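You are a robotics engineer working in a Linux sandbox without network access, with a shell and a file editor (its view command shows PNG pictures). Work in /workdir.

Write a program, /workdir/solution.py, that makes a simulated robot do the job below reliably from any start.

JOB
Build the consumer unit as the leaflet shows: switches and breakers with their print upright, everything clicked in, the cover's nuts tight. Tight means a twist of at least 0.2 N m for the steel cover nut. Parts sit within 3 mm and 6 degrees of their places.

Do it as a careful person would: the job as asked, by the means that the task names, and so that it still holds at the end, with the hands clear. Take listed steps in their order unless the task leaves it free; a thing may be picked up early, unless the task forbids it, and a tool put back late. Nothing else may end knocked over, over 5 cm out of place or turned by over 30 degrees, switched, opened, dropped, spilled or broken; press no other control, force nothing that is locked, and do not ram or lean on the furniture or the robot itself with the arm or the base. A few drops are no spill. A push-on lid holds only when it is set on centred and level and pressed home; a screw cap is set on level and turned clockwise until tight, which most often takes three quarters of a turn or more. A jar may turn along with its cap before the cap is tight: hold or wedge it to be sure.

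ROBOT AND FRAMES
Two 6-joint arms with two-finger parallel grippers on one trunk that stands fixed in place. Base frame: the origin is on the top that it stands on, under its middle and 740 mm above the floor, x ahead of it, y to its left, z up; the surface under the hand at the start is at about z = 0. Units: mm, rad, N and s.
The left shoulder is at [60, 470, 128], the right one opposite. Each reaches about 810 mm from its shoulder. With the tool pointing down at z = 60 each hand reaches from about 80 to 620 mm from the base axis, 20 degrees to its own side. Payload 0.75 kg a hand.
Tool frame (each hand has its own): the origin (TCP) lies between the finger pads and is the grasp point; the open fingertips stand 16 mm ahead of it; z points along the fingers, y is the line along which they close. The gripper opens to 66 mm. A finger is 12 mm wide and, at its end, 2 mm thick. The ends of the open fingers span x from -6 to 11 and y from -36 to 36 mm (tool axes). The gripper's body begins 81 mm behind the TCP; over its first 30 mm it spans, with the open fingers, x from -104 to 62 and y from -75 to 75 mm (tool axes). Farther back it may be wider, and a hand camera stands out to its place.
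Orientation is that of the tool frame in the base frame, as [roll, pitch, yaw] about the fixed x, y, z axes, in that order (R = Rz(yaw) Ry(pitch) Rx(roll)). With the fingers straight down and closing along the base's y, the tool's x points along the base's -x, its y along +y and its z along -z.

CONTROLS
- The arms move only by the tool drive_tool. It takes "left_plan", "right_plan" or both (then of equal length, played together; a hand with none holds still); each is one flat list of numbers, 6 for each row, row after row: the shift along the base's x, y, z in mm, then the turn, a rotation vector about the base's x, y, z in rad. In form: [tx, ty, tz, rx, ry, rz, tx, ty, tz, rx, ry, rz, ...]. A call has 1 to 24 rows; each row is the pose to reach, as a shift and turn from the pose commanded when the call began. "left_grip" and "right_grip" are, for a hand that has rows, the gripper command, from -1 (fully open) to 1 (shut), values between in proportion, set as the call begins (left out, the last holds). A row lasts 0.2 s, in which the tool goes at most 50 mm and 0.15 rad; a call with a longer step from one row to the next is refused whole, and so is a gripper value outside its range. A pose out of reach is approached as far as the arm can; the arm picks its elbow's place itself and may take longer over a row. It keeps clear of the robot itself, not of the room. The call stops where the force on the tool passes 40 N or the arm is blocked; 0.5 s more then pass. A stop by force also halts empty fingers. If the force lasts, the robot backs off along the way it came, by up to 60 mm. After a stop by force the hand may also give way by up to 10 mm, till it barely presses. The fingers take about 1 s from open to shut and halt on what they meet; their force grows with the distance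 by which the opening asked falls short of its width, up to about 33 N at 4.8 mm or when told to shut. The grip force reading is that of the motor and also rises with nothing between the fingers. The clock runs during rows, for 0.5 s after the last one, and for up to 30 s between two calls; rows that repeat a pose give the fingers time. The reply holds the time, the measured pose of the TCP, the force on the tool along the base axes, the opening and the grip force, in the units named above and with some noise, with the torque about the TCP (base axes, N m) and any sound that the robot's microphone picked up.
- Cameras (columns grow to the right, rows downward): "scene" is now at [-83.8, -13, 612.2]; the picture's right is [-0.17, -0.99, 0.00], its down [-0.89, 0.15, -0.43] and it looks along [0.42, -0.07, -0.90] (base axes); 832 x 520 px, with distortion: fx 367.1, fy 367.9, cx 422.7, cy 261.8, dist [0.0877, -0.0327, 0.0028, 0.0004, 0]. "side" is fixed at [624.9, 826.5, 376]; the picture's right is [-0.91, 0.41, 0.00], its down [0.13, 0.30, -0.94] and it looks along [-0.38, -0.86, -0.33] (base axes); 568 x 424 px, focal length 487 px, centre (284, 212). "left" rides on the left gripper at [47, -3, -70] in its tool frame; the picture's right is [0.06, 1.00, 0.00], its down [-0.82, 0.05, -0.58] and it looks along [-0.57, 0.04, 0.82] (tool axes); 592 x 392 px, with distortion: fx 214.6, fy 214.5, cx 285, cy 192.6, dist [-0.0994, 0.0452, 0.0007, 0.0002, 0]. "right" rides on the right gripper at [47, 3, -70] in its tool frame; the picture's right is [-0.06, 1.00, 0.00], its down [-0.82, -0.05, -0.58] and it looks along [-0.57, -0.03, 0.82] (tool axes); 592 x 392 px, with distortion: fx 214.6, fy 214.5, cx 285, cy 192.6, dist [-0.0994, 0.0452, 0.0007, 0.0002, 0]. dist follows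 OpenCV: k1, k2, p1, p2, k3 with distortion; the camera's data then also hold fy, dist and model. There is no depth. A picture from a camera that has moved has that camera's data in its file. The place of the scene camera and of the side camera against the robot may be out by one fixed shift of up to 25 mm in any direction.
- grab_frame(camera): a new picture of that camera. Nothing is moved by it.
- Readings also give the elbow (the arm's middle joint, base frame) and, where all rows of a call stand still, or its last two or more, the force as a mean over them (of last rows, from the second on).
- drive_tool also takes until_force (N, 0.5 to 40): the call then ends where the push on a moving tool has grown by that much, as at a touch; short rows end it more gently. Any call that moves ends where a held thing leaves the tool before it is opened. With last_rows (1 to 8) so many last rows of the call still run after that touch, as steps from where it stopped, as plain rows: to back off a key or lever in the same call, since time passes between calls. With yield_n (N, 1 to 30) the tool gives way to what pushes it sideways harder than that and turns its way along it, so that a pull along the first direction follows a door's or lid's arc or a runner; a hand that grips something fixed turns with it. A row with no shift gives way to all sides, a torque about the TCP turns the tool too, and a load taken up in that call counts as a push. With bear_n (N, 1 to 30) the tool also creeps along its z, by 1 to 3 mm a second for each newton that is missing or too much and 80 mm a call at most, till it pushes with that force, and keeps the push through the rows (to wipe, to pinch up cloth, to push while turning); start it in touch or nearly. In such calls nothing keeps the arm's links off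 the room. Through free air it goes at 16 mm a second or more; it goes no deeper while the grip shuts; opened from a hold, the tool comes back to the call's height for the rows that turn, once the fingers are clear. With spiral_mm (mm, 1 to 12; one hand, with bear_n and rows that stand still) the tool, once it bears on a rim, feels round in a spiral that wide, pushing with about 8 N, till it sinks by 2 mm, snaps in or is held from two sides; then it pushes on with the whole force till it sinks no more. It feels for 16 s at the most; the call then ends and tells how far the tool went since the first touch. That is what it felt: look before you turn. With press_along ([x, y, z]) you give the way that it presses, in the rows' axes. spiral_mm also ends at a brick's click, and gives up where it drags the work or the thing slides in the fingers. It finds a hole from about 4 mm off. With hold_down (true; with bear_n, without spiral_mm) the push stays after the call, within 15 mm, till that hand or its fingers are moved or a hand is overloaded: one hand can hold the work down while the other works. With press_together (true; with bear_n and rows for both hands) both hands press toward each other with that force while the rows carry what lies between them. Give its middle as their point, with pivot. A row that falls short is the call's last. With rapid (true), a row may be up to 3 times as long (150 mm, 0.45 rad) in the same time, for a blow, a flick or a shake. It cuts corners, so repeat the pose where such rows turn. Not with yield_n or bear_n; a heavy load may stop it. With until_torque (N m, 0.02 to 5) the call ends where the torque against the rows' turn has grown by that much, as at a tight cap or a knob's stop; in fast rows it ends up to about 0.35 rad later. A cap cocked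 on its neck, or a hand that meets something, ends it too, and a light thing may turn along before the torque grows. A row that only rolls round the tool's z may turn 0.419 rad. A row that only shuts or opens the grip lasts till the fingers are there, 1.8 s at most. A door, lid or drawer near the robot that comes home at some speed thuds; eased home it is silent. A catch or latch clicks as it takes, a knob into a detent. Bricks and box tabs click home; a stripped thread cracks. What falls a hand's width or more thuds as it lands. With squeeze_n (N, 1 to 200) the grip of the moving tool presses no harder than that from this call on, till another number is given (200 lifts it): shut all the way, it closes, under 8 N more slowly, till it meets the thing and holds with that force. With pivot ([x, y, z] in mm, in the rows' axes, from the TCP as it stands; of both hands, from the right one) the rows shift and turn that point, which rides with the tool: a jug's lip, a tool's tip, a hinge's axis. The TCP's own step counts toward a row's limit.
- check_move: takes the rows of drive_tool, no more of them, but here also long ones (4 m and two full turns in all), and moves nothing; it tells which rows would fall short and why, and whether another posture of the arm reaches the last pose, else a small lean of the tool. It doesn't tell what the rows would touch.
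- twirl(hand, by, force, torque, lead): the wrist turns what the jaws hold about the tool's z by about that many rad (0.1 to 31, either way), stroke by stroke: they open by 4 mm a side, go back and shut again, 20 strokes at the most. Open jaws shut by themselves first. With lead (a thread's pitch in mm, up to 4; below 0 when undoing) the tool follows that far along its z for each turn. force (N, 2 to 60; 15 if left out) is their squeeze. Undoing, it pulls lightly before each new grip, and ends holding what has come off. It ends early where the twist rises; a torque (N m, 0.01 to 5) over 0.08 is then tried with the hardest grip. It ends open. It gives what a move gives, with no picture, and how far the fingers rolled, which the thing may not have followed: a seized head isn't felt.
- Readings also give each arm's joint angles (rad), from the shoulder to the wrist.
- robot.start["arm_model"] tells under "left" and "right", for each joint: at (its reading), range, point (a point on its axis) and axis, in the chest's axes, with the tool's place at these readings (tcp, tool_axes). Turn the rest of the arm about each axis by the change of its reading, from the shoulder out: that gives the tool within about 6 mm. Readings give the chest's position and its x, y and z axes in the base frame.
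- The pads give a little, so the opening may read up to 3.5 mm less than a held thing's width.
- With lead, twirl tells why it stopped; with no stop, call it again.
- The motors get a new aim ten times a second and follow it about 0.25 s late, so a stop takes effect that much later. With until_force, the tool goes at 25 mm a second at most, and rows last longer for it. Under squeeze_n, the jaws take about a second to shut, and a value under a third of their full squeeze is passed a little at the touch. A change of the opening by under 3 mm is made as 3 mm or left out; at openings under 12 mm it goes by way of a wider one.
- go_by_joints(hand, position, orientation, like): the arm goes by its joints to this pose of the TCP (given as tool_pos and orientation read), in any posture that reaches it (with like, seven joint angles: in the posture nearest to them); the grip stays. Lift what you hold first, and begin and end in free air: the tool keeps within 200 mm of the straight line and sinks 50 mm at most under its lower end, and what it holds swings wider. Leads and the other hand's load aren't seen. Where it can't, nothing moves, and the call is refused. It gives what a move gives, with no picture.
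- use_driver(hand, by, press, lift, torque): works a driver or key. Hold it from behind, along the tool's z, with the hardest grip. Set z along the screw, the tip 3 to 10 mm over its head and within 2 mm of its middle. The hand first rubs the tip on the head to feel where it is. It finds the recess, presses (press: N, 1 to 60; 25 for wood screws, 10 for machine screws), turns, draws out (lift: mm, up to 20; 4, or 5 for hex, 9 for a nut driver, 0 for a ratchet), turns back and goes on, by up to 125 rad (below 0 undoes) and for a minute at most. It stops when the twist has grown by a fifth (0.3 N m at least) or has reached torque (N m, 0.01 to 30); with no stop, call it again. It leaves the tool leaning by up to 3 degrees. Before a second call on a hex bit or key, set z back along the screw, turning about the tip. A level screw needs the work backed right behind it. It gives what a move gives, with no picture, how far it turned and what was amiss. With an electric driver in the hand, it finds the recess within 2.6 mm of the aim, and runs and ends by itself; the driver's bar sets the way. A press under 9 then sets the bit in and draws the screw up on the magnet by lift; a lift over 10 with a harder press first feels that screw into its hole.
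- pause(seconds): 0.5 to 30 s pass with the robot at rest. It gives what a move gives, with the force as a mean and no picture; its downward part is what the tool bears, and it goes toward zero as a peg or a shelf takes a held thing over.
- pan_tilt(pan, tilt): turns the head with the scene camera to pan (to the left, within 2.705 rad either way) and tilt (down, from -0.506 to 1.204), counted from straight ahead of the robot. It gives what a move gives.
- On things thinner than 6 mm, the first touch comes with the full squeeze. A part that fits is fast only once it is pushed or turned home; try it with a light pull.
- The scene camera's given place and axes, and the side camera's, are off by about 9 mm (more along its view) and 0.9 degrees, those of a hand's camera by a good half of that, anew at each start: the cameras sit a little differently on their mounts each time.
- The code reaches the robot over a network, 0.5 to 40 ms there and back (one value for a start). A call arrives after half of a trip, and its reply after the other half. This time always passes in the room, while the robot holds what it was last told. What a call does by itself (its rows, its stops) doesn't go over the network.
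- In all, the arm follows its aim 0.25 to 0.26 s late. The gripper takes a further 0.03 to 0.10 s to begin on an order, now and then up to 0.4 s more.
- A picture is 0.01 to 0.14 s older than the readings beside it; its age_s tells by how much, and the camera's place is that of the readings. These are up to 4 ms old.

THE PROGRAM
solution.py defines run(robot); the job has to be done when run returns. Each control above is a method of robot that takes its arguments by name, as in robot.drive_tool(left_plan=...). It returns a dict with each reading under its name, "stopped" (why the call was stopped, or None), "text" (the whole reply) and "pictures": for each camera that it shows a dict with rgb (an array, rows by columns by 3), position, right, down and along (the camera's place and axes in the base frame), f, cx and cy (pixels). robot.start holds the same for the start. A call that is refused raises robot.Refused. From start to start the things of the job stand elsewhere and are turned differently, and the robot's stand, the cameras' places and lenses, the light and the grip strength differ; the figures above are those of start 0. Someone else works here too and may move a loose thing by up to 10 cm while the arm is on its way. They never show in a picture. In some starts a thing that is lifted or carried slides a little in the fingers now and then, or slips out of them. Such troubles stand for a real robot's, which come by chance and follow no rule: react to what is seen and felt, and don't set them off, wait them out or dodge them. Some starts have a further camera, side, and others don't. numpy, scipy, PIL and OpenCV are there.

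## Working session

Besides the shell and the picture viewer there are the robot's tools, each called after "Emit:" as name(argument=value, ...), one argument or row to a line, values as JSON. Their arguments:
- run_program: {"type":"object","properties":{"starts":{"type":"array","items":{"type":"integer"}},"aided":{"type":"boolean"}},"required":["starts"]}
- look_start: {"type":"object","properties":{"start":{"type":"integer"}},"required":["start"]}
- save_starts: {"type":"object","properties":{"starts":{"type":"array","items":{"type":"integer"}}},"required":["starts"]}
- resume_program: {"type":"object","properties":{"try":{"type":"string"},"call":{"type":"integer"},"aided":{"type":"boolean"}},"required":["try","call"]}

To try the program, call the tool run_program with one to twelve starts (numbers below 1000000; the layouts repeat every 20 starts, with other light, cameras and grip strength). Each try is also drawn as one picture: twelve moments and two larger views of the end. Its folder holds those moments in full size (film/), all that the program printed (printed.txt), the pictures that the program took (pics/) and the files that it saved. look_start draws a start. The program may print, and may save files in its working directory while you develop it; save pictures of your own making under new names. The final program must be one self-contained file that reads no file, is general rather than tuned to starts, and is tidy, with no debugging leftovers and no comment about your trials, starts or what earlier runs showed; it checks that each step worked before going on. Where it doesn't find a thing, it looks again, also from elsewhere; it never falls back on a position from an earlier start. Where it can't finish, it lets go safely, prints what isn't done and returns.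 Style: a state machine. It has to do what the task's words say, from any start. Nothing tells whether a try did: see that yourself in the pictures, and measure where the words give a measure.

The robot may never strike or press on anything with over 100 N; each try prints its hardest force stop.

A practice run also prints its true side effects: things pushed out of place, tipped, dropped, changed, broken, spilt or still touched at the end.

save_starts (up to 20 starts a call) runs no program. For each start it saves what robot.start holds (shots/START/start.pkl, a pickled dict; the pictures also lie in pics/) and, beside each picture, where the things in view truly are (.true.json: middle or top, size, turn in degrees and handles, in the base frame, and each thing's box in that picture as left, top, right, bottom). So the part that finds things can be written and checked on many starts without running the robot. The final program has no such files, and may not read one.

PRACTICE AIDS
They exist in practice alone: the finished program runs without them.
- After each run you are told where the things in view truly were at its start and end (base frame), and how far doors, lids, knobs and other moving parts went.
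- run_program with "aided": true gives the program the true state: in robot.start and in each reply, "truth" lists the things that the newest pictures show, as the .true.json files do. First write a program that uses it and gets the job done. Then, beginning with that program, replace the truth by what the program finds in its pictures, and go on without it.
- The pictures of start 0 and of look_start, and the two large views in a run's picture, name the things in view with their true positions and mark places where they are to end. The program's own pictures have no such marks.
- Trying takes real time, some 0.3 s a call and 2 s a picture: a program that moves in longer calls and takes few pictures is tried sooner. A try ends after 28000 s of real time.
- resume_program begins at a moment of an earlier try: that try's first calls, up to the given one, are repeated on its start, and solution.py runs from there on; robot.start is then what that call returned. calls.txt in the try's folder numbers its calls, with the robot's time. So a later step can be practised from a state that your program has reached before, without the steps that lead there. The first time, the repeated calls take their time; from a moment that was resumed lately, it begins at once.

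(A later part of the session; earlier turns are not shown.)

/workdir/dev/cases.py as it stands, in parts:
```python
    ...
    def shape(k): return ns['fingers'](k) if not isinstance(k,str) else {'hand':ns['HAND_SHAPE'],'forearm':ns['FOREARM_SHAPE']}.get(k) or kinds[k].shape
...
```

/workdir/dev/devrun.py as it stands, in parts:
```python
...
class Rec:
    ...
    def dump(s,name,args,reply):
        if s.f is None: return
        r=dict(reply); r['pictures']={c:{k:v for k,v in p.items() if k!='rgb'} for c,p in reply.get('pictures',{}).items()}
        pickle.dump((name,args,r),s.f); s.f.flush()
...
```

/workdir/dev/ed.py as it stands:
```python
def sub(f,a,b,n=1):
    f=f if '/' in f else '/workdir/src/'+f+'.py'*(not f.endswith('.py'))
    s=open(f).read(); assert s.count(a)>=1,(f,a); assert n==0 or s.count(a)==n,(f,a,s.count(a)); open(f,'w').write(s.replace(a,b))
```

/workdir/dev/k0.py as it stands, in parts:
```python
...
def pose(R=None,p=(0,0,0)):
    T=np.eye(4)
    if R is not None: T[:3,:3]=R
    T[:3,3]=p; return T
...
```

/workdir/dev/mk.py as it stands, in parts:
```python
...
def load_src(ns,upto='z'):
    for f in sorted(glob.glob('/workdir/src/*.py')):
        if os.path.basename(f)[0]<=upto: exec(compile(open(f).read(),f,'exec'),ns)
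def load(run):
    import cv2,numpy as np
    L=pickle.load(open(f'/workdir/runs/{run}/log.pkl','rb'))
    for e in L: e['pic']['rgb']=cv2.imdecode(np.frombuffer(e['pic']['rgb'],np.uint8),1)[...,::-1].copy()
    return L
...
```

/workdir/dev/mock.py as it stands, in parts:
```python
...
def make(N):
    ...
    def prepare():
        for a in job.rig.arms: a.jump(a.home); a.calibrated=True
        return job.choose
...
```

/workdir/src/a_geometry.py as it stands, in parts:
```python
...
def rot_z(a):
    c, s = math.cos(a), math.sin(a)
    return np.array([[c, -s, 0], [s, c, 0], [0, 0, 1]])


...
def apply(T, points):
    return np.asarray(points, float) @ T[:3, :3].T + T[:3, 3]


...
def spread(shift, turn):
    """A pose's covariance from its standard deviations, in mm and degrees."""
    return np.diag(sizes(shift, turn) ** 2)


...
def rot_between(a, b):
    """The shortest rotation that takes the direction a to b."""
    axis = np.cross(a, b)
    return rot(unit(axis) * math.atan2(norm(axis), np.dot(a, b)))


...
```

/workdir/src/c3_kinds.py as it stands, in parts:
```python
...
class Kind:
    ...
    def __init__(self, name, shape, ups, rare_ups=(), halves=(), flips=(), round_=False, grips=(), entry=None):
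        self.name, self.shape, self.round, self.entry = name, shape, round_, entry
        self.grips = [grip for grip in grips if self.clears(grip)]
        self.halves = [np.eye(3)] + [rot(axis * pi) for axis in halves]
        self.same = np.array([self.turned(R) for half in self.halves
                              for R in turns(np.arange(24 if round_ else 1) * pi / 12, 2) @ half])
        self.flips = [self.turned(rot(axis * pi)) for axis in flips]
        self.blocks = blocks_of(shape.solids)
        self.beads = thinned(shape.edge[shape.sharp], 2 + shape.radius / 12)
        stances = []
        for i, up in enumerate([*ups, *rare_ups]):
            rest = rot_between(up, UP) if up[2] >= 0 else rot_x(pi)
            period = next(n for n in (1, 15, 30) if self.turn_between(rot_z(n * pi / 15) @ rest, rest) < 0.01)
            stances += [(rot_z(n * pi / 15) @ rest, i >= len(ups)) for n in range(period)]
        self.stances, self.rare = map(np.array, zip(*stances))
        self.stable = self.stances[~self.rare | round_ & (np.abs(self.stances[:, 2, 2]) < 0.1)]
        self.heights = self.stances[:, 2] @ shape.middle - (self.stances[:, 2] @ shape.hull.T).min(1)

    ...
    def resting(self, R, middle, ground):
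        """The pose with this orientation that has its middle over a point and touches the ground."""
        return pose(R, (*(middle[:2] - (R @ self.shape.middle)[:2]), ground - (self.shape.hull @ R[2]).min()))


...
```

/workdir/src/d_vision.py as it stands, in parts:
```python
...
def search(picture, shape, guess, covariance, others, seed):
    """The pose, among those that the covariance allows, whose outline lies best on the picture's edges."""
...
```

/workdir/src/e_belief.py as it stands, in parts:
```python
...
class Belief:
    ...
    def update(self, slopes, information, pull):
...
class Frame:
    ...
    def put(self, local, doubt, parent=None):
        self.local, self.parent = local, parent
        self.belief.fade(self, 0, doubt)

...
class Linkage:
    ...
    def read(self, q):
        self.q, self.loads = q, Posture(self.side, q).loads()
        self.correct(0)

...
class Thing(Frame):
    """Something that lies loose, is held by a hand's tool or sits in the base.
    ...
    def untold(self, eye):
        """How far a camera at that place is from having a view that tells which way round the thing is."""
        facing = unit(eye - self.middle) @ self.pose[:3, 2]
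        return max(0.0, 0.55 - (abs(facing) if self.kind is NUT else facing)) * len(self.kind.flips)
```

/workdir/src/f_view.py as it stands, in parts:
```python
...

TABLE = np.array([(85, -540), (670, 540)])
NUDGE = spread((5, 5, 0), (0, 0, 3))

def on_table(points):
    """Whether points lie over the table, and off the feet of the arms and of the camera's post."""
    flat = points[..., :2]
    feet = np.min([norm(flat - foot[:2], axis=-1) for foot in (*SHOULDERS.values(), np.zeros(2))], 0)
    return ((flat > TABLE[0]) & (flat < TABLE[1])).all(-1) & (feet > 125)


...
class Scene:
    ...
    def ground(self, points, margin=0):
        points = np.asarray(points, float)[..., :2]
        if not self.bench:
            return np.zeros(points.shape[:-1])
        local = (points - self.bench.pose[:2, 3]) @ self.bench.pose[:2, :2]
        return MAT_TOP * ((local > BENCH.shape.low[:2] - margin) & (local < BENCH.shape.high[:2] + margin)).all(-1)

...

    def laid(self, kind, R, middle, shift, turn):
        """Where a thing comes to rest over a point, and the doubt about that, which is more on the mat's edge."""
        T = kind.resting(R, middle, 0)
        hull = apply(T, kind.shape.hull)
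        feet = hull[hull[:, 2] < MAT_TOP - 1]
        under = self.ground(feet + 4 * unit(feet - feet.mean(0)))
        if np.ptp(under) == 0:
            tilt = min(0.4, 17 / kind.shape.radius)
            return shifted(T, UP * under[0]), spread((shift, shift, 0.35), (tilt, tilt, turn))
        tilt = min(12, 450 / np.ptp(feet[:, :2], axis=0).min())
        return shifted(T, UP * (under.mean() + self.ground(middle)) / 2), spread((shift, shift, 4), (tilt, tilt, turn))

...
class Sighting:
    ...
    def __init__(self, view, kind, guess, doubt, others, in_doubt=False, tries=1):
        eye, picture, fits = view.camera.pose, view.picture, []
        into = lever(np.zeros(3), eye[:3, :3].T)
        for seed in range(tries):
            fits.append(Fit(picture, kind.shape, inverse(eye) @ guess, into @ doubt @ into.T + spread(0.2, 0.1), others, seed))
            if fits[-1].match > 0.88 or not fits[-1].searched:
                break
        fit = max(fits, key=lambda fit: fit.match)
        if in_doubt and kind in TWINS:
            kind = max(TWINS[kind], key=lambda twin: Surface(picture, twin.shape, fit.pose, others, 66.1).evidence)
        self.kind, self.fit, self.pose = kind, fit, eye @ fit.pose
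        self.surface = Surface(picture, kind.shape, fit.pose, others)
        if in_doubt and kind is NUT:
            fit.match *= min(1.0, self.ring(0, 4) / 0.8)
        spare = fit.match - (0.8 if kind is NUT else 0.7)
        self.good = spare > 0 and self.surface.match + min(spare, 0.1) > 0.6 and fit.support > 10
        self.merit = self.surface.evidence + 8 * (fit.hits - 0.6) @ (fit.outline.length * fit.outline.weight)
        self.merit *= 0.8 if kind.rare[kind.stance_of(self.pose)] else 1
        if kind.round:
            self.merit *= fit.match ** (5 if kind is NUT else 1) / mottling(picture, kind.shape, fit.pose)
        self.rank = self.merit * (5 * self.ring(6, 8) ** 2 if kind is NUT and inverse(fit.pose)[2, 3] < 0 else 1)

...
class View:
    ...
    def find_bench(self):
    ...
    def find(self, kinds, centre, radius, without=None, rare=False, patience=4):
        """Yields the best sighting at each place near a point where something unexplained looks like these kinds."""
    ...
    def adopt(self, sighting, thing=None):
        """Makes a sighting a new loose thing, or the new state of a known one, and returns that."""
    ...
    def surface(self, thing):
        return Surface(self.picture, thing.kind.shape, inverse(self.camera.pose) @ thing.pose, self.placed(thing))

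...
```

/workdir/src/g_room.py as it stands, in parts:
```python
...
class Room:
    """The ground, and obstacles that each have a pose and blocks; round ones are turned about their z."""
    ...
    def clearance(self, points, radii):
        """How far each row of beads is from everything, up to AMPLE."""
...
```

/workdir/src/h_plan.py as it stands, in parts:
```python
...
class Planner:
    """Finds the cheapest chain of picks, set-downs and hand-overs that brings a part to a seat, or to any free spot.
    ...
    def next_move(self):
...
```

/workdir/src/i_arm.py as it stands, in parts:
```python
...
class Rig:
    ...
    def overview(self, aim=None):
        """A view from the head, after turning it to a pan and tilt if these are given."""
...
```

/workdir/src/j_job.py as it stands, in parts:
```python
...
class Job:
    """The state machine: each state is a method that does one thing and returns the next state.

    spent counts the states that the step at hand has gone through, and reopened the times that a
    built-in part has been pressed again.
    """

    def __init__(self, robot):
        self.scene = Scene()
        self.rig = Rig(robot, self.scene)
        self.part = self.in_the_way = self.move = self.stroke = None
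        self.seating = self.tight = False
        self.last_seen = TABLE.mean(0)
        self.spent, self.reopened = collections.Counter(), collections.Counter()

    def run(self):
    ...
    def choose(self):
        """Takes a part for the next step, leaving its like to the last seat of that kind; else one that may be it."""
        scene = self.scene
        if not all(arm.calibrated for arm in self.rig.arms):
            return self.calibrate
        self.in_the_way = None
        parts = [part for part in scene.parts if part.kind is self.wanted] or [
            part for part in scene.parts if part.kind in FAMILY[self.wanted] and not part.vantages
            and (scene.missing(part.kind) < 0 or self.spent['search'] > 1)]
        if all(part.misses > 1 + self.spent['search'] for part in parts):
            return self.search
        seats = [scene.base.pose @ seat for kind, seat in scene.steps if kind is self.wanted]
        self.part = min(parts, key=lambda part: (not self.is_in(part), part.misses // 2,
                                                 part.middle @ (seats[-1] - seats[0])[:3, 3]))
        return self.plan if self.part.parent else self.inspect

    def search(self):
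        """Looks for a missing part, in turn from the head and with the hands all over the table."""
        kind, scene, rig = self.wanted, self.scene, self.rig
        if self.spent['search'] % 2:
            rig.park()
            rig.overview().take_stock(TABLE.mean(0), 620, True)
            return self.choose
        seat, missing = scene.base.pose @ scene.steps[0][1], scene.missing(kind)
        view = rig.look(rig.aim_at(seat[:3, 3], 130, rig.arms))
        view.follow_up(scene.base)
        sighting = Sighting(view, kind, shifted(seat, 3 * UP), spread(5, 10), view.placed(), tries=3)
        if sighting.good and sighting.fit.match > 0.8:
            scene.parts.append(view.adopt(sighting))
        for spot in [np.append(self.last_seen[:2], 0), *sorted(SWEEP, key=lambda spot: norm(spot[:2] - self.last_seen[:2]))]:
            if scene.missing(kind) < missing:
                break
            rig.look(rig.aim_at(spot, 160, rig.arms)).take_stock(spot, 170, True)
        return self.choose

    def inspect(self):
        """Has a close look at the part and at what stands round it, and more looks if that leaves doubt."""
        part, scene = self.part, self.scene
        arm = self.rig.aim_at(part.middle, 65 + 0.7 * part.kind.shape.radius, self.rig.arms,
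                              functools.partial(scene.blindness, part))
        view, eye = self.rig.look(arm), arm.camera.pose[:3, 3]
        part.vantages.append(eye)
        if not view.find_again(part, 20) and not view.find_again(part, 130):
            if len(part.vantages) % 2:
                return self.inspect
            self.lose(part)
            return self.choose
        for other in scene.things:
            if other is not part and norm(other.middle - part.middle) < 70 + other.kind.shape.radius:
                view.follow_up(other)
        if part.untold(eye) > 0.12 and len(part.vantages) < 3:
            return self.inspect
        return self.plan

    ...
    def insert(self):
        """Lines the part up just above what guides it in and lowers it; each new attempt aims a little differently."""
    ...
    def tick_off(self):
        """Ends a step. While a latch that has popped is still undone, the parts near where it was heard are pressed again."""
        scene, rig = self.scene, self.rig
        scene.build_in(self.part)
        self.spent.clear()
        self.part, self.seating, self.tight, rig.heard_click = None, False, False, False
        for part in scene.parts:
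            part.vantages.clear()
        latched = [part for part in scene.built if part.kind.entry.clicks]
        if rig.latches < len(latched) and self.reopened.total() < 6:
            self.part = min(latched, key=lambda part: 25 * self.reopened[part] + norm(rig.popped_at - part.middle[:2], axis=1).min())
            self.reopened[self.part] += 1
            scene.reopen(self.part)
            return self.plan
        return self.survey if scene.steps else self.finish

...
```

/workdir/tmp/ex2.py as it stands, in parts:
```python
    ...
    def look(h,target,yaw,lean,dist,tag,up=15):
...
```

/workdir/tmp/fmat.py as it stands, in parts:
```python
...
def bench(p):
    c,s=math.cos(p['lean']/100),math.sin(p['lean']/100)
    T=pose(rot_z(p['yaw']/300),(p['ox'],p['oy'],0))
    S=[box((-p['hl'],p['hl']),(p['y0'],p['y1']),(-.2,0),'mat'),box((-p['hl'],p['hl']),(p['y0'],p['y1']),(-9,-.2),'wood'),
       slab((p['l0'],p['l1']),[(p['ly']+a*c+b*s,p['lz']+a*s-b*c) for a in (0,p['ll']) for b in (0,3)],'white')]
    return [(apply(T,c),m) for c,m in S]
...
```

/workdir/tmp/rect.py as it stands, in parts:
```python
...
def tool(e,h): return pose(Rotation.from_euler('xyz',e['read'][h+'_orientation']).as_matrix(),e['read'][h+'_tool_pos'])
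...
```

```bash
cd /workdir; export OMP_NUM_THREADS=1 OPENBLAS_NUM_THREADS=1; python3 - <<'E'
import sys; sys.path.insert(0,'dev')
from ed import sub
sub('src/c3_kinds.py',"self.stances[~self.rare | round_ & (np.abs(self.stances[:, 2, 2]) < 0.1)]","self.stances[~self.rare | (np.abs(self.stances[:, 2, 0]) > 0.9)]")
E
cat dev/ed.py; grep -n "self.stable" src/*.py
cat > tmp/g2.py <<'E'
import sys,os; sys.path.insert(0,'/workdir/dev')
import mock,numpy as np,time
ns,G,job,R=mock.make(16)
job.prepare()
sc=job.scene
allparts=list(sc.parts)
rng=np.random.default_rng(int(sys.argv[1]))
seats={}
for k,s in G.STEPS: seats.setdefault(k,s)
kinds=[G.GROMMET,G.BUSBAR,G.EARTH_BAR,G.MAIN_SWITCH,G.BLUE,G.BLANK,G.NUT,G.COVER]
for it in range(int(sys.argv[2])):
  for kind in kinds:
    part=[p for p in allparts if p.kind is kind][0]
    sc.parts[:]=[part]
    while True:
        mid=np.array([rng.uniform(75,560),rng.uniform(-400,400),0])
        ups=np.unique(kind.stances[:,2].round(2),axis=0); up=ups[rng.integers(len(ups))]
        c=np.flatnonzero(np.abs(kind.stances[:,2]-up).max(1)<0.02)
        Rm=G.rot_z(rng.uniform(0,6.28))@kind.stances[c[0]]
        T=kind.resting(Rm,mid,sc.ground(mid))
        pts=G.apply(T,kind.beads)
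        gap=G.Room(lambda p:-np.inf,G.Room.of(sc,part).obstacles).clearance(pts[None],np.zeros(len(pts)))[0]
        if gap>12: break
    part.put(T,G.spread(.1,.1)); t=time.process_time()
    for least in (1.0,-1.5):
        m=G.Planner(sc,job.rig.arms,part,seats[kind],least,0,False).next_move()
        if m: break
    print('OK ' if m else 'NONE',kind.name,mid[:2].round(),'up',up,'x',Rm[:,0].round(1),'z',Rm[:,2].round(1),'gap',round(gap),'least',least,'%.1fs'%(time.process_time()-t),flush=True)
E
nohup python3 tmp/g2.py 1 60 > tmp/g2.out 2>&1 &
python3 dev/ctx.py 024_start119 "LOST #858" 12 40 | cut -c1-150; sed -n 850,864p runs/024_start119/calls.txt | cut -c1-120; ls runs/024_start119
```

```text
def sub(f,a,b,n=1):
    f=f if '/' in f else '/workdir/src/'+f+'.py'*(not f.endswith('.py'))
    s=open(f).read(); assert s.count(a)>=1,(f,a); assert n==0 or s.count(a)==n,(f,a,s.count(a)); open(f,'w').write(s.replace(a,b))
src/c3_kinds.py:67:        self.stable = self.stances[~self.rare | (np.abs(self.stances[:, 2, 0]) > 0.9)]
----- 024_start119 0
 align [0.1 -1.3 -3.7|0.1 0.6 0.5] -> [-0.2 -0.8 0.1|0.1 0.2 0.0] 2 nudges
 shut 24.4
 track #844 nut m0.94 c0.95 n93 [-1.0 0.1 -2.0|-0.5 -3.2 -0.3] 
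 -> set_down right grip z [-0.1 0.0 -1.0] w 26 tilt 3 at [190.1 -1.9 27.2] tight 10.6 q [74.0 31.0 85.0 1.0 62.0 -32.0]
== set_down #844 t1319 nut
 track #846 nut m0.96 c0.84 n99 [-1.0 0.0 -0.8|0.3 2.1 -0.2] 
 align [1.1 1.6 0.6|0.1 0.3 0.1] -> [1.1 1.6 0.6|0.1 0.3 0.1] 0 nudges
 lower [0.1 -0.0 0.4|0.1 -0.0 -0.0] read [0.0 -3.3 4.2]
 track #852 nut m1.00 c0.74 n91 [1.5 0.3 -0.2|-0.0 -0.1 0.3] 
 -> pick left grip z [0.0 0.0 -1.0] w 26 tilt 0 at [190.5 -1.2 25.6] tight 9.6 q [-75.0 33.0 81.0 -0.0 66.0 3.0]
== pick #852 t1332 nut
 track #855 nut m1.00 c0.91 n86 [-0.2 0.9 0.6|0.2 -0.0 -0.2] 
 LOST #858 nut m0.38 c0.66 n46 [0.0 0.0 0.0|0.0 0.0 0.0] 
Setback: the nut is not where it was
== recover #858 t1345 nut
== survey #859 t1348 
 track #860 base m0.97 c0.89 n66 [0.9 0.1 0.0|0.0 -0.0 0.1] err[2.4 0.3 4.4] tilt 0/0
== inspect #860 t1348 nut
 NOT FOUND again #863 nut 20 [190.3 -1.5 7.6] 
 NOT FOUND again #863 nut 130 [190.3 -1.5 7.6] 
== inspect #863 t1351 nut
 adopt #867 nut m0.99 c0.93 n96 [221.2 -335.9 16.6] 
 -> pick right grip z [0.0 0.0 -1.0] w 26 tilt 5 at [220.6 -337.3 34.6] tight 8.2 q [37.0 -17.0 149.0 4.0 44.0 -4.0]
== pick #867 t1360 nut
 track #869 nut m1.00 c0.95 n93 [0.4 0.2 0.3|0.8 -0.2 1.4] 
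 track #872 nut m1.00 c0.93 n137 [1.4 0.4 1.2|1.3 -2.6 -0.3] 
 align [1.8 -0.5 2.5|-1.3 -2.1 -0.4] -> [1.8 -0.5 2.5|-1.3 -2.1 -0.4] 0 nudges
 track #874 nut m0.98 c0.95 n141 [-0.6 0.0 -0.3|0.2 0.6 0.0] 
 align [0.9 -0.5 -3.1|-0.1 0.6 -0.1] -> [-0.2 0.3 -0.4|-0.4 0.7 -0.1] 2 nudges
 shut 24.2
 track #879 nut m0.90 c0.92 n87 [-0.5 -0.0 -1.5|-1.8 -4.4 -0.5] 
 -> set_down right grip z [-0.1 0.0 -1.0] w 26 tilt 5 at [188.7 -1.4 28.8] tight 11.6 q [75.0 30.0 86.0 -2.0 60.0 1.0]
== set_down #879 t1378 nut
 track #881 nut m0.97 c0.75 n95 [-0.3 -0.2 -0.4|-0.3 0.6 -0.2] 
 align [0.1 0.8 0.5|0.0 0.1 0.2] -> [0.1 0.8 0.5|0.0 0.1 0.2] 0 nudges
 lower [-0.6 0.7 1.1|0.2 0.1 -0.1] read [1.5 2.7 6.9]
 track #887 nut m1.00 c0.89 n95 [0.5 0.2 -0.8|-0.1 0.0 0.8] 
 -> pick left grip z [0.0 0.0 -1.0] w 26 tilt 0 at [190.9 -0.1 25.5] tight 9.5 q [-74.0 33.0 81.0 -0.0 66.0 54.0]
== pick #887 t1392 nut
 track #890 nut m1.00 c0.83 n86 [-0.5 0.3 -1.1|0.2 -0.3 0.1] 
 track #893 nut m0.98 c0.96 n141 [0.7 0.1 0.9|0.7 0.1 -1.1] 
 align [1.3 2.2 0.2|-1.2 0.1 -1.2] -> [1.1 0.9 0.4|-0.8 0.2 -0.1] 1 nudges
 track #896 nut m0.98 c0.96 n154 [-0.0 0.0 0.2|-0.4 0.6 0.6] 
 align [0.3 0.1 -2.1|0.2 0.8 0.8] -> [0.2 -0.1 -0.3|0.1 0.6 -0.0] 2 nudges
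 shut 24.2
 track #901 nut m0.95 c0.90 n106 [1.0 0.2 1.3|0.3 -2.0 -0.4] 
 -> seat left grip z [-0.0 -0.0 -1.0] w 26 tilt 1 at [418.8 57.2 100.4] tight 8.1 q [-49.0 41.0 51.0 -1.0 86.0 41.0]
== seat #901 t1414 nut
 track #903 nut m0.98 c0.95 n107 [-1.1 0.3 -1.1|1.4 1.0 -0.6] 
 track #903 base m0.94 c0.91 n109 [-0.7 -0.4 0.5|-0.2 -0.1 0.3] err[2.2 0.6 4.4] tilt 0/0
== insert #904 t1419 nut
 track #905 nut m0.96 c0.96 n101 [-0.9 -0.0 -1.1|0.4 1.9 -0.8] 
 track #905 base m0.94 c0.93 n116 [-0.2 0.0 -0.2|-0.0 0.1 0.1] err[2.2 0.6 4.4] tilt 0/0
850 1329.6 s drive_tool
851 1332.3 s drive_tool
852 1332.3 s grab_frame
853 1336.7 s drive_tool
854 1340.9 s drive_tool
855 1340.9 s grab_frame
856 1342.3 s drive_tool
857 1345.0 s drive_tool
858 1345.0 s grab_frame
859 1347.9 s drive_tool
860 1347.9 s grab_frame
861 1350.0 s drive_tool
862 1351.2 s drive_tool
863 1351.2 s grab_frame
864 1355.8 s drive_tool
calls.txt
dev_hooks.py
dev_x_part.py
film.png
out.txt
printed.txt
replies.pkl
solution.py
src.py
```

```bash
cd /workdir; cp solution.py tmp/solution_devstub.py; cat > solution.py <<'E'
import pickle
def run(robot):
    out = {}
    for c in ('scene', 'left', 'right'):
        r = robot.grab_frame(camera=c)
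        out[c] = r['pictures'][c]
        print(r.get('truth'))
    pickle.dump(out, open('look.pkl', 'wb'))
E
```

```text
(no output)
```

Emit:
resume_program(
  try="024_start119",
  call=863,
  aided=true,
)

```text
start 119: the program ran to its end; ended at 1351 s after 3 calls; force stops 1, the hardest at 42 N; side effects: none; picture: runs/025_start119/film.png
truly, at the start (base frame, mm): consumer unit base middle [416.0, -66.0, 52.0], turned -90.0 degrees; orange busbar middle [243.0, 133.0, 16.0], turned -97.0 degrees; white front cover middle [431.0, -414.0, 43.0], turned 179.0 degrees; cable grommet middle [302.0, 39.0, 20.0], turned 84.0 degrees; cable grommet middle [566.0, 338.0, 20.0], turned 59.0 degrees; blue neutral bar middle [218.0, -90.0, 15.0], turned 108.0 degrees; green earth bar middle [232.0, 12.0, 15.0], turned -113.0 degrees; red main switch middle [285.0, 364.0, 27.0], turned 87.0 degrees; black trip switch middle [199.0, 243.0, 25.0], turned 180.0 degrees; yellow breaker middle [367.0, 224.0, 46.0], turned -90.0 degrees; yellow breaker middle [366.0, 124.0, 46.0], turned -90.0 degrees; blue breaker middle [367.0, 324.0, 46.0], turned -90.0 degrees; blue breaker middle [367.0, 174.0, 46.0], turned -90.0 degrees; green breaker middle [367.0, 274.0, 46.0], turned -90.0 degrees; green breaker middle [492.0, 179.0, 46.0], turned -90.0 degrees; grey blanking module middle [377.0, -272.0, 18.0], turned -123.0 degrees
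truly, at the end (base frame, mm): consumer unit base middle [416.0, -66.0, 52.0], turned -90.0 degrees; orange busbar middle [373.0, -82.0, 20.0], turned -90.0 degrees; white front cover middle [415.0, -66.0, 59.0], turned -90.0 degrees; cable grommet middle [364.0, -174.0, 25.0], turned 58.0 degrees; cable grommet middle [364.0, 42.0, 25.0], turned 38.0 degrees; blue neutral bar middle [472.0, -11.0, 26.0], turned 90.0 degrees; green earth bar middle [472.0, -121.0, 26.0], turned -90.0 degrees; red main switch middle [416.0, 15.0, 65.0], turned -90.0 degrees; black trip switch middle [416.0, -21.0, 65.0], turned -90.0 degrees; yellow breaker middle [416.0, -48.0, 65.0], turned -90.0 degrees; yellow breaker middle [416.0, -66.0, 65.0], turned -90.0 degrees; blue breaker middle [416.0, -84.0, 65.0], turned -90.0 degrees; blue breaker middle [416.0, -102.0, 65.0], turned -90.0 degrees; green breaker middle [416.0, -120.0, 65.0], turned -90.0 degrees; green breaker middle [416.0, -138.0, 65.0], turned -90.0 degrees; grey blanking module middle [416.0, -156.0, 61.0], turned -90.0 degrees
0, 82.0, 74.0], 'yaw': -90.0, 'tilt': 0, 'foot_top_z': [28.0, 102.0]}, {'name': 'grey blanking module', 'centre': [416.0, -156.0, 61.0], 'size': [17.0, 82.0, 66.0], 'yaw': -90.0, 'tilt': 0, 'foot_top_z': [28.0, 94.0]}]
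[{'name': 'consumer unit base', 'centre': [416.0, -66.0, 52.0], 'size': [280.0, 160.0, 85.0], 'yaw': -90.0, 'tilt': 0, 'foot_top_z': [9.0, 94.0]}, {'name': 'orange busbar', 'centre': [373.0, -82.0, 20.0], 'size': [124.0, 12.0, 14.0], 'yaw': -90.0, 'tilt': 0, 'foot_top_z': [13.0, 27.0]}, {'name': 'white front cover', 'centre': [415.0, -66.0, 59.0], 'size': [280.0, 160.0, 68.0], 'yaw': -90.0, 'tilt': 0, 'foot_top_z': [25.0, 93.0]}, {'name': 'cable grommet', 'centre': [364.0, -174.0, 25.0], 'size': [28.0, 28.0, 21.0], 'yaw': 58.0, 'tilt': 0, 'foot_top_z': [14.0, 35.0]}, {'name': 'cable grommet', 'centre': [364.0, 42.0, 25.0], 'size': [28.0, 28.0, 21.0], 'yaw': 38.0, 'tilt': 0, 'foot_top_z': [14.0, 35.0]}, {'name': 'blue neutral bar', 'centre': [472.0, -11.0, 26.0], 'size': [80.0, 12.0, 25.0], 'yaw': 90.0, 'tilt': 0, 'foot_top_z': [13.0, 38.0]}, {'name': 'green earth bar', 'centre': [472.0, -121.0, 26.0], 'size': [80.0, 12.0, 25.0], 'yaw': -90.0, 'tilt': 0, 'foot_top_z': [13.0, 38.0]}, {'name': 'red main switch', 'centre': [416.0, 15.0, 65.0], 'size': [35.0, 82.0, 74.0], 'yaw': -90.0, 'tilt': 0, 'foot_top_z': [28.0, 102.0]}, {'name': 'black trip switch', 'centre': [416.0, -21.0, 65.0], 'size': [35.0, 82.0, 74.0], 'yaw': -90.0, 'tilt': 0, 'foot_top_z': [28.0, 102.0]}, {'name': 'yellow breaker', 'centre': [416.0, -48.0, 65.0], 'size': [17.0, 82.0, 74.0], 'yaw': -90.0, 'tilt': 0, 'foot_top_z': [28.0, 102.0]}, {'name': 'yellow breaker', 'centre': [416.0, -66.0, 65.0], 'size': [17.0, 82.0, 74.0], 'yaw': -90.0, 'tilt': 0, 'foot_top_z': [28.0, 102.0]}, {'name': 'blue breaker', 'centre': [416.0, -84.0, 65.0], 'size': [17.0, 82.0, 74.0], 'yaw': -90.0, 'tilt': 0, 'foot_top_z': [28.0, 102.0]}, {'name': 'blue breaker', 'centre': [416.0, -102.0, 65.0], 'size': [17.0, 82.0, 74.0], 'yaw':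 -90.0, 'tilt': 0, 'foot_top_z': [28.0, 102.0]}, {'name': 'green breaker', 'centre': [416.0, -120.0, 65.0], 'size': [17.0, 82.0, 74.0], 'yaw': -90.0, 'tilt': 0, 'foot_top_z': [28.0, 102.0]}, {'name': 'green breaker', 'centre': [416.0, -138.0, 65.0], 'size': [17.0, 82.0, 74.0], 'yaw': -90.0, 'tilt': 0, 'foot_top_z': [28.0, 102.0]}, {'name': 'grey blanking module', 'centre': [416.0, -156.0, 61.0], 'size': [17.0, 82.0, 66.0], 'yaw': -90.0, 'tilt': 0, 'foot_top_z': [28.0, 94.0]}]
```

```bash
cd /workdir; ls runs/025_start119 runs/025_start119/pics | head -30; ls runs/025_start119/pics | wc -l; grep -c OK tmp/g2.out; grep NONE tmp/g2.out | cut -c1-150; pgrep -af g2.py
```

```text
runs/025_start119:
calls.txt
film
film.png
look.pkl
pics
printed.txt
solution.py

runs/025_start119/pics:
923_left.json
923_left.png
924_scene.json
924_scene.png
925_left.json
925_left.png
926_right.json
926_right.png
8
456
NONE blanking module [211.0 -12.0] up [ 0.0  0.0 -1.0] x [ 1.0 -0.2  0.0] z [-0.0 -0.0 -1.0] gap 30 least -1.5 0.0s
NONE blanking module [187.0 273.0] up [ 0.0  0.0 -1.0] x [-0.8  0.6  0.0] z [ 0.0  0.0 -1.0] gap 30 least -1.5 0.0s
NONE blanking module [240.0 300.0] up [ 0.0  0.0 -1.0] x [-0.9  0.5  0.0] z [ 0.0  0.0 -1.0] gap 30 least -1.5 0.0s
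NONE blue breaker [ 490.0 -223.0] up [ 0.0 -1.0  0.0] x [ 0.9 -0.5  0.0] z [0.5 0.9 0.0] gap 14 least -1.5 0.1s
NONE blanking module [151.0 206.0] up [ 0.0  0.0 -1.0] x [-0.4  0.9  0.0] z [ 0.0  0.0 -1.0] gap 30 least -1.5 0.0s
NONE blanking module [533.0 373.0] up [ 0.0  0.0 -1.0] x [ 1.0 -0.1  0.0] z [-0.0 -0.0 -1.0] gap 30 least -1.5 0.0s
NONE blanking module [  77.0 -230.0] up [ 0.0  0.0 -1.0] x [0.5 0.8 0.0] z [ 0.0 -0.0 -1.0] gap 30 least -1.5 0.0s
NONE blanking module [435.0 284.0] up [ 0.0  0.0 -1.0] x [-0.7  0.7  0.0] z [ 0.0  0.0 -1.0] gap 30 least -1.5 0.0s
NONE blanking module [ 530.0 -385.0] up [ 0.0  0.0 -1.0] x [ 0.7 -0.7  0.0] z [-0.0 -0.0 -1.0] gap 30 least -1.5 0.0s
NONE blanking module [ 139.0 -103.0] up [ 0.0  0.0 -1.0] x [ 1.0 -0.3  0.0] z [-0.0 -0.0 -1.0] gap 30 least -1.5 0.0s
NONE blanking module [370.0 381.0] up [ 0.0  0.0 -1.0] x [-0.9  0.4  0.0] z [ 0.0  0.0 -1.0] gap 30 least -1.5 0.0s
NONE blanking module [474.0 145.0] up [ 0.0  0.0 -1.0] x [-0.5 -0.9  0.0] z [-0.0  0.0 -1.0] gap 22 least -1.5 0.0s
NONE blanking module [228.0 198.0] up [ 0.0  0.0 -1.0] x [ 0.5 -0.8  0.0] z [-0.0 -0.0 -1.0] gap 30 least -1.5 0.0s
NONE blanking module [ 148.0 -164.0] up [ 0.0  0.0 -1.0] x [-1.0  0.1  0.0] z [ 0.0  0.0 -1.0] gap 30 least -1.5 0.0s
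NONE blanking module [ 170.0 -326.0] up [ 0.0  0.0 -1.0] x [ 0.2 -1.0  0.0] z [-0.0 -0.0 -1.0] gap 25 least -1.5 0.0s
NONE main switch [547.0 246.0] up [0.0 1.0 0.0] x [ 0.9 -0.4  0.0] z [-0.4 -0.9  0.0] gap 30 least -1.5 0.1s
NONE blanking module [ 246.0 -213.0] up [ 0.0  0.0 -1.0] x [-0.3 -0.9  0.0] z [-0.0  0.0 -1.0] gap 30 least -1.5 0.0s
NONE blanking module [177.0 124.0] up [ 0.0  0.0 -1.0] x [1.0 0.3 0.0] z [ 0.0 -0.0 -1.0] gap 30 least -1.5 0.1s
NONE blanking module [537.0 362.0] up [ 0.0  0.0 -1.0] x [-0.7  0.7  0.0] z [ 0.0  0.0 -1.0] gap 30 least -1.5 0.0s
NONE earth bar [195.0  84.0] up [0.0 1.0 0.0] x [-0.1 -1.0  0.0] z [-1.0  0.1  0.0] gap 30 least -1.5 0.5s
NONE blanking module [366.0 244.0] up [ 0.0  0.0 -1.0] x [-0.2 -1.0  0.0] z [-0.0  0.0 -1.0] gap 30 least -1.5 0.1s
NONE blanking module [ 132.0 -116.0] up [ 0.0  0.0 -1.0] x [1.0 0.2 0.0] z [ 0.0 -0.0 -1.0] gap 30 least -1.5 0.0s
NONE blanking module [ 255.0 -200.0] up [ 0.0  0.0 -1.0] x [0.6 0.8 0.0] z [ 0.0 -0.0 -1.0] gap 30 least -1.5 0.0s
NONE blanking module [362.0 329.0] up [ 0.0  0.0 -1.0] x [-0.0 -1.0  0.0] z [-0.0  0.0 -1.0] gap 30 least -1.5 0.0s
```

```bash
cd /workdir; python3 - <<'E'
import cv2
a=cv2.imread('runs/025_start119/pics/924_scene.png'); b=cv2.imread('runs/025_start119/pics/925_left.png'); c=cv2.imread('runs/025_start119/pics/923_left.png')
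import numpy as np
a=cv2.resize(a,None,fx=1.4,fy=1.4,interpolation=cv2.INTER_CUBIC)
H=a.shape[0]+b.shape[0]; W=max(a.shape[1],2*b.shape[1]); im=np.zeros((H,W,3),np.uint8)
im[:a.shape[0],:a.shape[1]]=a; im[a.shape[0]:,:b.shape[1]]=b; im[a.shape[0]:,b.shape[1]:2*b.shape[1]]=cv2.imread('runs/025_start119/pics/926_right.png')
cv2.imwrite('tmp/v.png',im)
E
```

```text
(no output)
```

View /workdir/tmp/v.png

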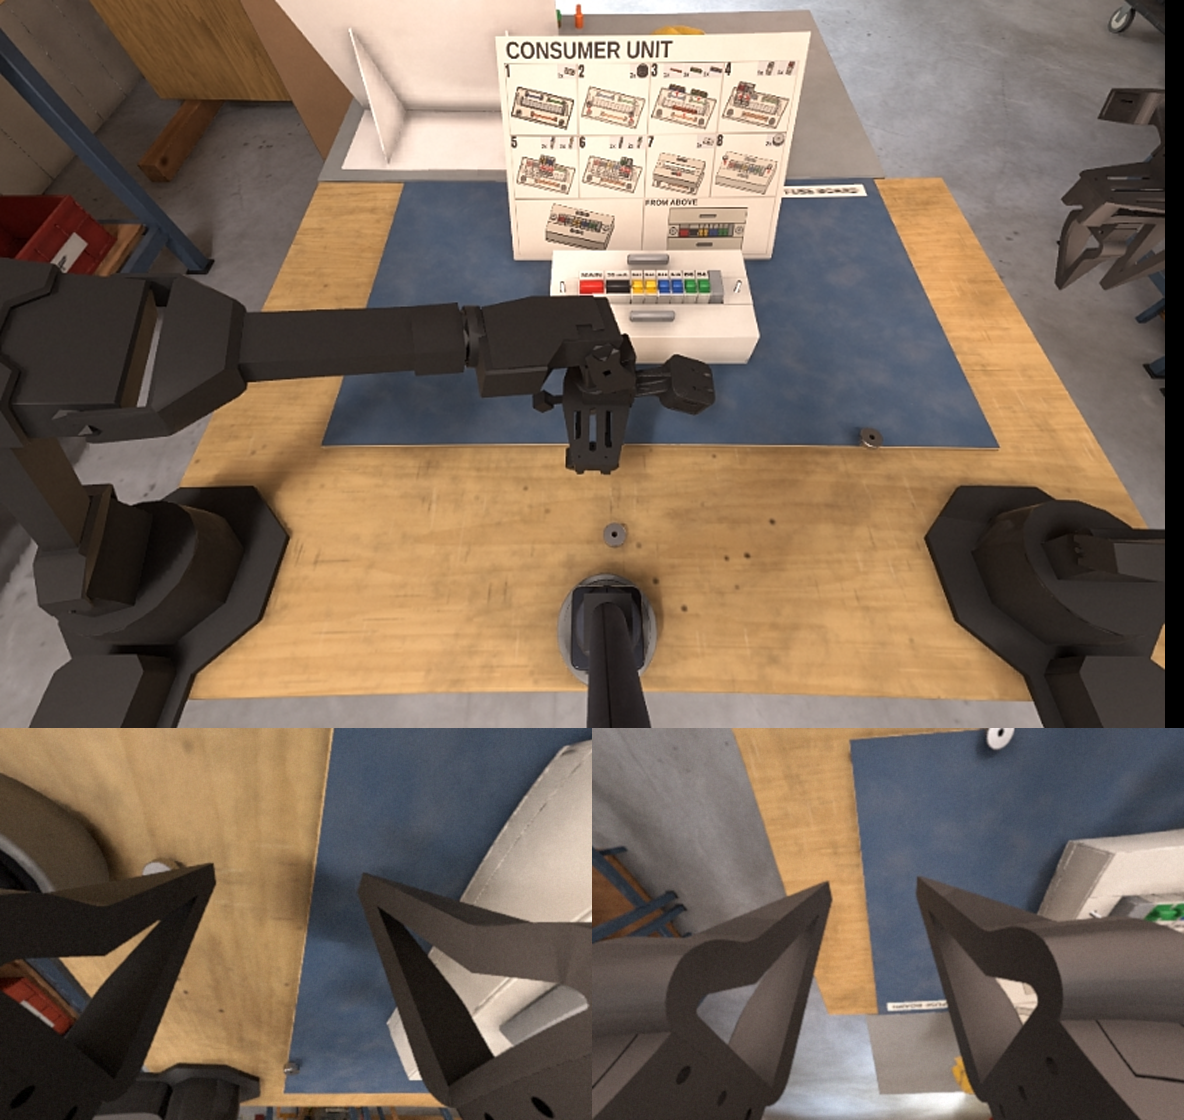

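```bash
cd /workdir; export OMP_NUM_THREADS=1 OPENBLAS_NUM_THREADS=1; sed -n '/^class Thing/,$p' src/e_belief.py; cat > tmp/g3.py <<'E'
import sys,os; sys.path.insert(0,'/workdir/dev')
import mock,numpy as np,time
ns,G,job,R=mock.make(16)
job.prepare()
sc=job.scene
part=[p for p in sc.parts if p.kind is G.EARTH_BAR][0]; sc.parts[:]=[part]; kind=part.kind
for mid in ((195,84),(195,0),(230,84),(160,-60),(210,-90)):
  line=''
  for yaw in range(0,180,10):
    Rm=G.rot_z(np.radians(yaw))@G.rot_between(G.Y,G.UP); m3=np.array([*mid,0.])
    part.put(kind.resting(Rm,m3,sc.ground(m3)),G.spread(.1,.1))
    P=G.Planner(sc,job.rig.arms,part,G.STEPS[3][1],1.0,0,False); m=P.next_move()
    line+=' %d:%s%d'%(yaw,'ok' if m else 'NO',len(P.checked))
  print(mid,line)
E
python3 tmp/g3.py
```

```text
class Thing(Frame):
    """Something that lies loose, is held by a hand's tool or sits in the base.

    vantages are where it was inspected from; misses counts the looks and grasps in a row that didn't find it.
    """

    def __init__(self, belief, kind, local, doubt):
        super().__init__(belief, local, doubt)
        self.kind, self.vantages, self.misses = kind, [], 0

    @property
    def middle(self):
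        return apply(self.pose, self.kind.shape.middle)

    def untold(self, eye):
        """How far a camera at that place is from having a view that tells which way round the thing is."""
        facing = unit(eye - self.middle) @ self.pose[:3, 2]
        return max(0.0, 0.55 - (abs(facing) if self.kind is NUT else facing)) * len(self.kind.flips)
(195, 84)  0:ok45 10:ok42 20:ok43 30:ok37 40:ok38 50:ok40 60:ok40 70:NO34 80:NO30 90:NO36 100:NO28 110:NO24 120:ok27 130:ok40 140:ok44 150:ok44 160:ok42 170:ok44
(195, 0)  0:ok46 10:ok48 20:ok44 30:ok37 40:ok37 50:ok38 60:NO42 70:NO30 80:NO30 90:NO44 100:NO30 110:NO30 120:NO42 130:ok37 140:ok44 150:ok44 160:ok43 170:ok44
(230, 84)  0:ok29 10:ok41 20:ok41 30:ok41 40:ok43 50:ok42 60:ok42 70:ok42 80:ok42 90:ok44 100:ok32 110:ok28 120:ok28 130:ok32 140:ok42 150:ok44 160:ok44 170:ok41
(160, -60)  0:ok46 10:ok42 20:ok32 30:ok29 40:ok30 50:ok34 60:ok42 70:ok46 80:ok43 90:ok41 100:ok39 110:ok37 120:ok44 130:ok38 140:ok32 150:ok32 160:ok32 170:ok42
(210, -90)  0:ok8 10:ok15 20:ok25 30:ok30 40:ok22 50:ok31 60:ok33 70:ok36 80:ok35 90:ok40 100:ok34 110:ok34 120:ok40 130:ok31 140:ok31 150:ok12 160:ok31 170:ok31
```

```bash
cd /workdir; export OMP_NUM_THREADS=1 OPENBLAS_NUM_THREADS=1; cat > tmp/g3.py <<'E'
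import sys,os; sys.path.insert(0,'/workdir/dev')
import mock,numpy as np,time
ns,G,job,R=mock.make(16)
job.prepare()
sc=job.scene
part=[p for p in sc.parts if p.kind is G.EARTH_BAR][0]; sc.parts[:]=[part]; kind=part.kind
Rm=G.rot_z(np.radians(90))@G.rot_between(G.Y,G.UP); m3=np.array([195,84,0.])
part.put(kind.resting(Rm,m3,sc.ground(m3)),G.spread(.1,.1))
print(part.pose.round(1), sc.bench.pose[:3,3], sc.ground(np.array([[x,84,0] for x in range(180,230,5)])))
P=G.Planner(sc,job.rig.arms,part,G.STEPS[3][1],1.0,0,False); m=P.next_move()
for (a,b),st in list(P.checked.items())[:12]:
    arm,g=P.holds[a]
    if b>=len(P.holds):
        s=st[a]; print(arm.side,g.width,'place',P.place[b-len(P.holds)],s.tool[:3,2].round(1),s.tool[:3,3].round(),s.cost,round(s.empty.tightest,1),round(s.laden.tightest,1))
    else: print('handover',st is not None)
E
python3 tmp/g3.py
```

```text
[[  0.0  -0.0   1.0 182.4]
 [  1.0   0.0  -0.0  84.0]
 [  0.0   1.0   0.0   6.0]
 [  0.0   0.0   0.0   1.0]] [400.1 -42.7   9.2] [0.0 0.0 0.0 0.0 9.0 9.0 9.0 9.0 9.0 9.0]
left 25 place 1 [ 0.0 -0.0 -1.0] [195.0 110.0  22.0] inf -3.0 -3.0
left 25 place 1 [ 0.0  0.0 -1.0] [195.0  54.0  22.0] inf -3.0 -3.0
left 25 place 1 [ 0.0 -0.3 -1.0] [195.0 114.0  22.0] inf -4.3 -4.3
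left 25 place 1 [ 0.0  0.3 -1.0] [195.0  49.0  21.0] inf -4.3 -4.3
left 25 place 1 [ 0.0 -0.0 -1.0] [195.0 110.0  22.0] inf -3.0 -3.0
left 25 place 1 [ 0.0 -0.0 -1.0] [195.0  54.0  22.0] inf -3.0 -3.0
left 25 place 1 [ 0.0 -0.3 -1.0] [195.0 114.0  22.0] inf -4.3 -4.3
left 25 place 1 [ 0.0 -0.3 -1.0] [195.0 119.0  21.0] inf -4.3 -4.3
left 25 place 1 [ 0.0  0.5 -0.9] [195.0  46.0  19.0] inf -5.5 -5.5
left 25 place 1 [ 0.0 -0.3 -1.0] [195.0 119.0  21.0] inf -4.3 -4.3
left 25 place 1 [ 0.0  0.3 -1.0] [195.0  49.0  21.0] inf -4.3 -4.3
left 25 place 1 [ 0.0 -0.0 -1.0] [195.0 114.0  22.0] inf -3.0 -3.0
```

```bash
cd /workdir; export OMP_NUM_THREADS=1 OPENBLAS_NUM_THREADS=1; python3 - <<'E'
import sys; sys.path.insert(0,'dev')
from ed import sub
sub('f_view','''TABLE = np.array([(85, -540), (670, 540)])
''','''TABLE = np.array([(30, -540), (670, 540)])
FEET = [(np.zeros(2), 68), *((shoulder[:2], 120) for shoulder in SHOULDERS.values())]
''')
sub('f_view','''    """Whether points lie over the table, and off the feet of the arms and of the camera's post."""
    flat = points[..., :2]
    feet = np.min([norm(flat - foot[:2], axis=-1) for foot in (*SHOULDERS.values(), np.zeros(2))], 0)
    return ((flat > TABLE[0]) & (flat < TABLE[1])).all(-1) & (feet > 125)
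''','''    """Whether points lie over the table, and off the feet of the camera's post and of the arms."""
    flat = points[..., :2]
    off_feet = np.all([norm(flat - foot, axis=-1) > radius for foot, radius in FEET], 0)
    return ((flat > TABLE[0]) & (flat < TABLE[1])).all(-1) & off_feet
''')
sub('f_view','''    def laid(self, kind, R, middle, shift, turn):''','''    def taken(self, kind, T):
        """Whether a part at a pose would be where one of its family is built in."""
        middle = apply(T, kind.shape.middle)
        return any(kind in FAMILY[part.kind] and norm(part.middle - middle) < 11 for part in self.built)

    def laid(self, kind, R, middle, shift, turn):''')
sub('f_view','''        self.good = spare > 0 and self.surface.match + min(spare, 0.1) > 0.6 and fit.support > 10
''','''        self.good = spare > 0 and self.surface.match + min(spare, 0.1) > 0.6 and fit.support > 10 \\
            and not view.scene.taken(kind, self.pose)
''')
sub('e_belief','''        """How far a camera at that place is from having a view that tells which way round the thing is."""''',
 '''        """How far a camera at that place is from having a view that tells what the thing is and which way round."""''')
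sub('e_belief',''' * len(self.kind.flips)''',''' * bool(self.kind.flips or self.kind is BLANK)''')
sub('j_job','''    spent counts the states that the step at hand has gone through, and reopened the times that a
    built-in part has been pressed again.
''','''    spent counts the states that the step at hand has gone through, and reopened the times that a
    built-in part has been pressed again. reviewed holds the parts inspected since the last search.
''')
sub('j_job','''        self.spent, self.reopened = collections.Counter(), collections.Counter()
''','''        self.spent, self.reopened, self.reviewed = collections.Counter(), collections.Counter(), set()
''')
sub('j_job',"part.kind in FAMILY[self.wanted] and not part.vantages","part.kind in FAMILY[self.wanted] and part not in self.reviewed")
sub('j_job','''        kind, scene, rig = self.wanted, self.scene, self.rig
        if self.spent['search'] % 2:''','''        kind, scene, rig = self.wanted, self.scene, self.rig
        self.reviewed.clear()
        if self.spent['search'] % 2:''')
sub('j_job','''        part.vantages.append(eye)
''','''        part.vantages.append(eye)
        self.reviewed.add(part)
''')
sub('j_job',"part.untold(eye) > 0.12 and len(part.vantages) < 3","part.untold(eye) > 0.12 and len(part.vantages) % 3")
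sub('j_job','''        self.spent.clear()
        self.part,''','''        self.spent.clear()
        self.reviewed.clear()
        self.part,''')
E
cat > tmp/g4.py <<'E'
import sys,os,pickle; sys.path.insert(0,'/workdir/dev')
import mk,numpy as np,time
ns={}; mk.load_src(ns); globals().update(ns)
start=pickle.load(open('/workdir/shots/19/start.pkl','rb')); look=pickle.load(open('/workdir/runs/025_start119/look.pkl','rb'))
class R:
    class Refused(Exception): pass
    def grab_frame(s,camera): return {'text':'','pictures':{camera:look[camera]}}
    def pan_tilt(s,**k): return dict(start,text='')
R=R(); R.start=start
job=Job(R); sc=job.scene
view=job.rig.overview((0,1)); b=view.find_bench(); print('bench',b and b.fit.match)
sc.bench=view.adopt(b)
for s in view.find((GROMMET,NUT),TABLE.mean(0),620,rare=True):
    print(s.kind.name,s.pose[:3,3].round(),round(s.fit.match,2),round(s.surface.match,2),s.pose[2,2].round(1)); sc.parts.append(view.adopt(s))
E
python3 tmp/g4.py
```

```text
bench NoneTraceback (most recent call last):
  File "/workdir/tmp/g4.py", line 12, in <module>
    sc.bench=view.adopt(b)
             ~~~~~~~~~~^^^
  File "/workdir/src/f_view.py", line 342, in adopt
    scene, kind = self.scene, sighting.kind
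                              ^^^^^^^^^^^^^
AttributeError: 'NoneType' object has no attribute 'kind'
```

```bash
cd /workdir; export OMP_NUM_THREADS=1 OPENBLAS_NUM_THREADS=1; python3 - <<'E'
s=open('tmp/g4.py').read()
s=s.replace("b=view.find_bench(); print('bench',b and b.fit.match)\nsc.bench=view.adopt(b)","T=dict(pickle.load(open('/workdir/tmp/scene19.pkl','rb')))['bench']; sc.bench=Thing(sc.belief,BENCH,T,spread(3,1))")
open('tmp/g4.py','w').write(s)
E
python3 tmp/g4.py
cat > tmp/g5.py <<'E'
import sys,os; sys.path.insert(0,'/workdir/dev')
import mock,numpy as np,time
ns,G,job,R=mock.make(19)
job.prepare()
sc=job.scene
for kind,seat in ((G.NUT,G.STEPS[-2][1]),(G.GROMMET,G.STEPS[0][1])):
  part=[p for p in sc.parts if p.kind is kind][0]
  for x in (75,90,105):
    line=''
    for y in (-70,-35,0,35,70):
      m3=np.array([x,y,0.]); part.put(kind.resting(np.eye(3),m3,0),G.spread(.1,.1))
      m=job_m=None
      for least in (1,-1.5):
        m=m or G.Planner(sc,job.rig.arms,part,seat,least,0,False).next_move()
      line+=' %d:%s'%(y,m and (m.arm.side[0],m.station.tool[:3,2].round(1).tolist()))
    print(kind.name,x,line)
E
python3 tmp/g5.py
```

```text
grommet [284.  52.  31.] 0.81 0.75 0.7
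nut 75  -70:('r', [-0.3, -0.1, -0.9]) -35:('r', [-0.6, 0.3, -0.8]) 0:('r', [-0.6, 0.3, -0.8]) 35:('r', [-0.6, 0.3, -0.8]) 70:('l', [-0.3, 0.1, -0.9])
nut 90  -70:('r', [-0.3, -0.2, -0.9]) -35:('r', [-0.3, -0.2, -0.9]) 0:('l', [-0.2, 0.2, -0.9]) 35:('l', [-0.3, 0.2, -0.9]) 70:('l', [-0.3, 0.2, -0.9])
nut 105  -70:('l', [0.0, 0.0, -1.0]) -35:('r', [-0.2, -0.2, -0.9]) 0:('l', [-0.3, 0.2, -0.9]) 35:('l', [-0.2, 0.2, -0.9]) 70:('l', [0.0, 0.0, -1.0])
grommet 75  -70:('r', [-0.3, -0.1, -0.9]) -35:('r', [-0.5, -0.1, -0.9]) 0:('r', [-0.5, -0.1, -0.9]) 35:('l', [-0.5, 0.1, -0.9]) 70:('l', [-0.3, 0.1, -0.9])
grommet 90  -70:('l', [-0.2, -0.0, -1.0]) -35:('r', [-0.3, -0.2, -0.9]) 0:('r', [-0.3, -0.2, -0.9]) 35:('l', [-0.3, 0.2, -0.9]) 70:('l', [-0.3, 0.0, -0.9])
grommet 105  -70:('l', [0.0, 0.0, -1.0]) -35:('l', [-0.1, 0.1, -1.0]) 0:('l', [-0.2, 0.1, -1.0]) 35:('l', [-0.2, 0.1, -1.0]) 70:('l', [-0.7, -0.4, -0.6])Traceback (most recent call last):
  File "/workdir/tmp/g4.py", line 13, in <module>
    print(s.kind.name,s.pose[:3,3].round(),round(s.fit.match,2),round(s.surface.match,2),s.pose[2,2].round(1)); sc.parts.append(view.adopt(s))
                                                                                                                                ~~~~~~~~~~^^^
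  File "/workdir/src/f_view.py", line 348, in adopt
    if scene.over_base(kind, sighting.pose):
       ~~~~~~~~~~~~~~~^^^^^^^^^^^^^^^^^^^^^
  File "/workdir/src/f_view.py", line 72, in over_base
    local = apply(inverse(self.base.pose) @ T, kind.beads)
                          ^^^^^^^^^^^^^^
AttributeError: 'NoneType' object has no attribute 'pose'
```

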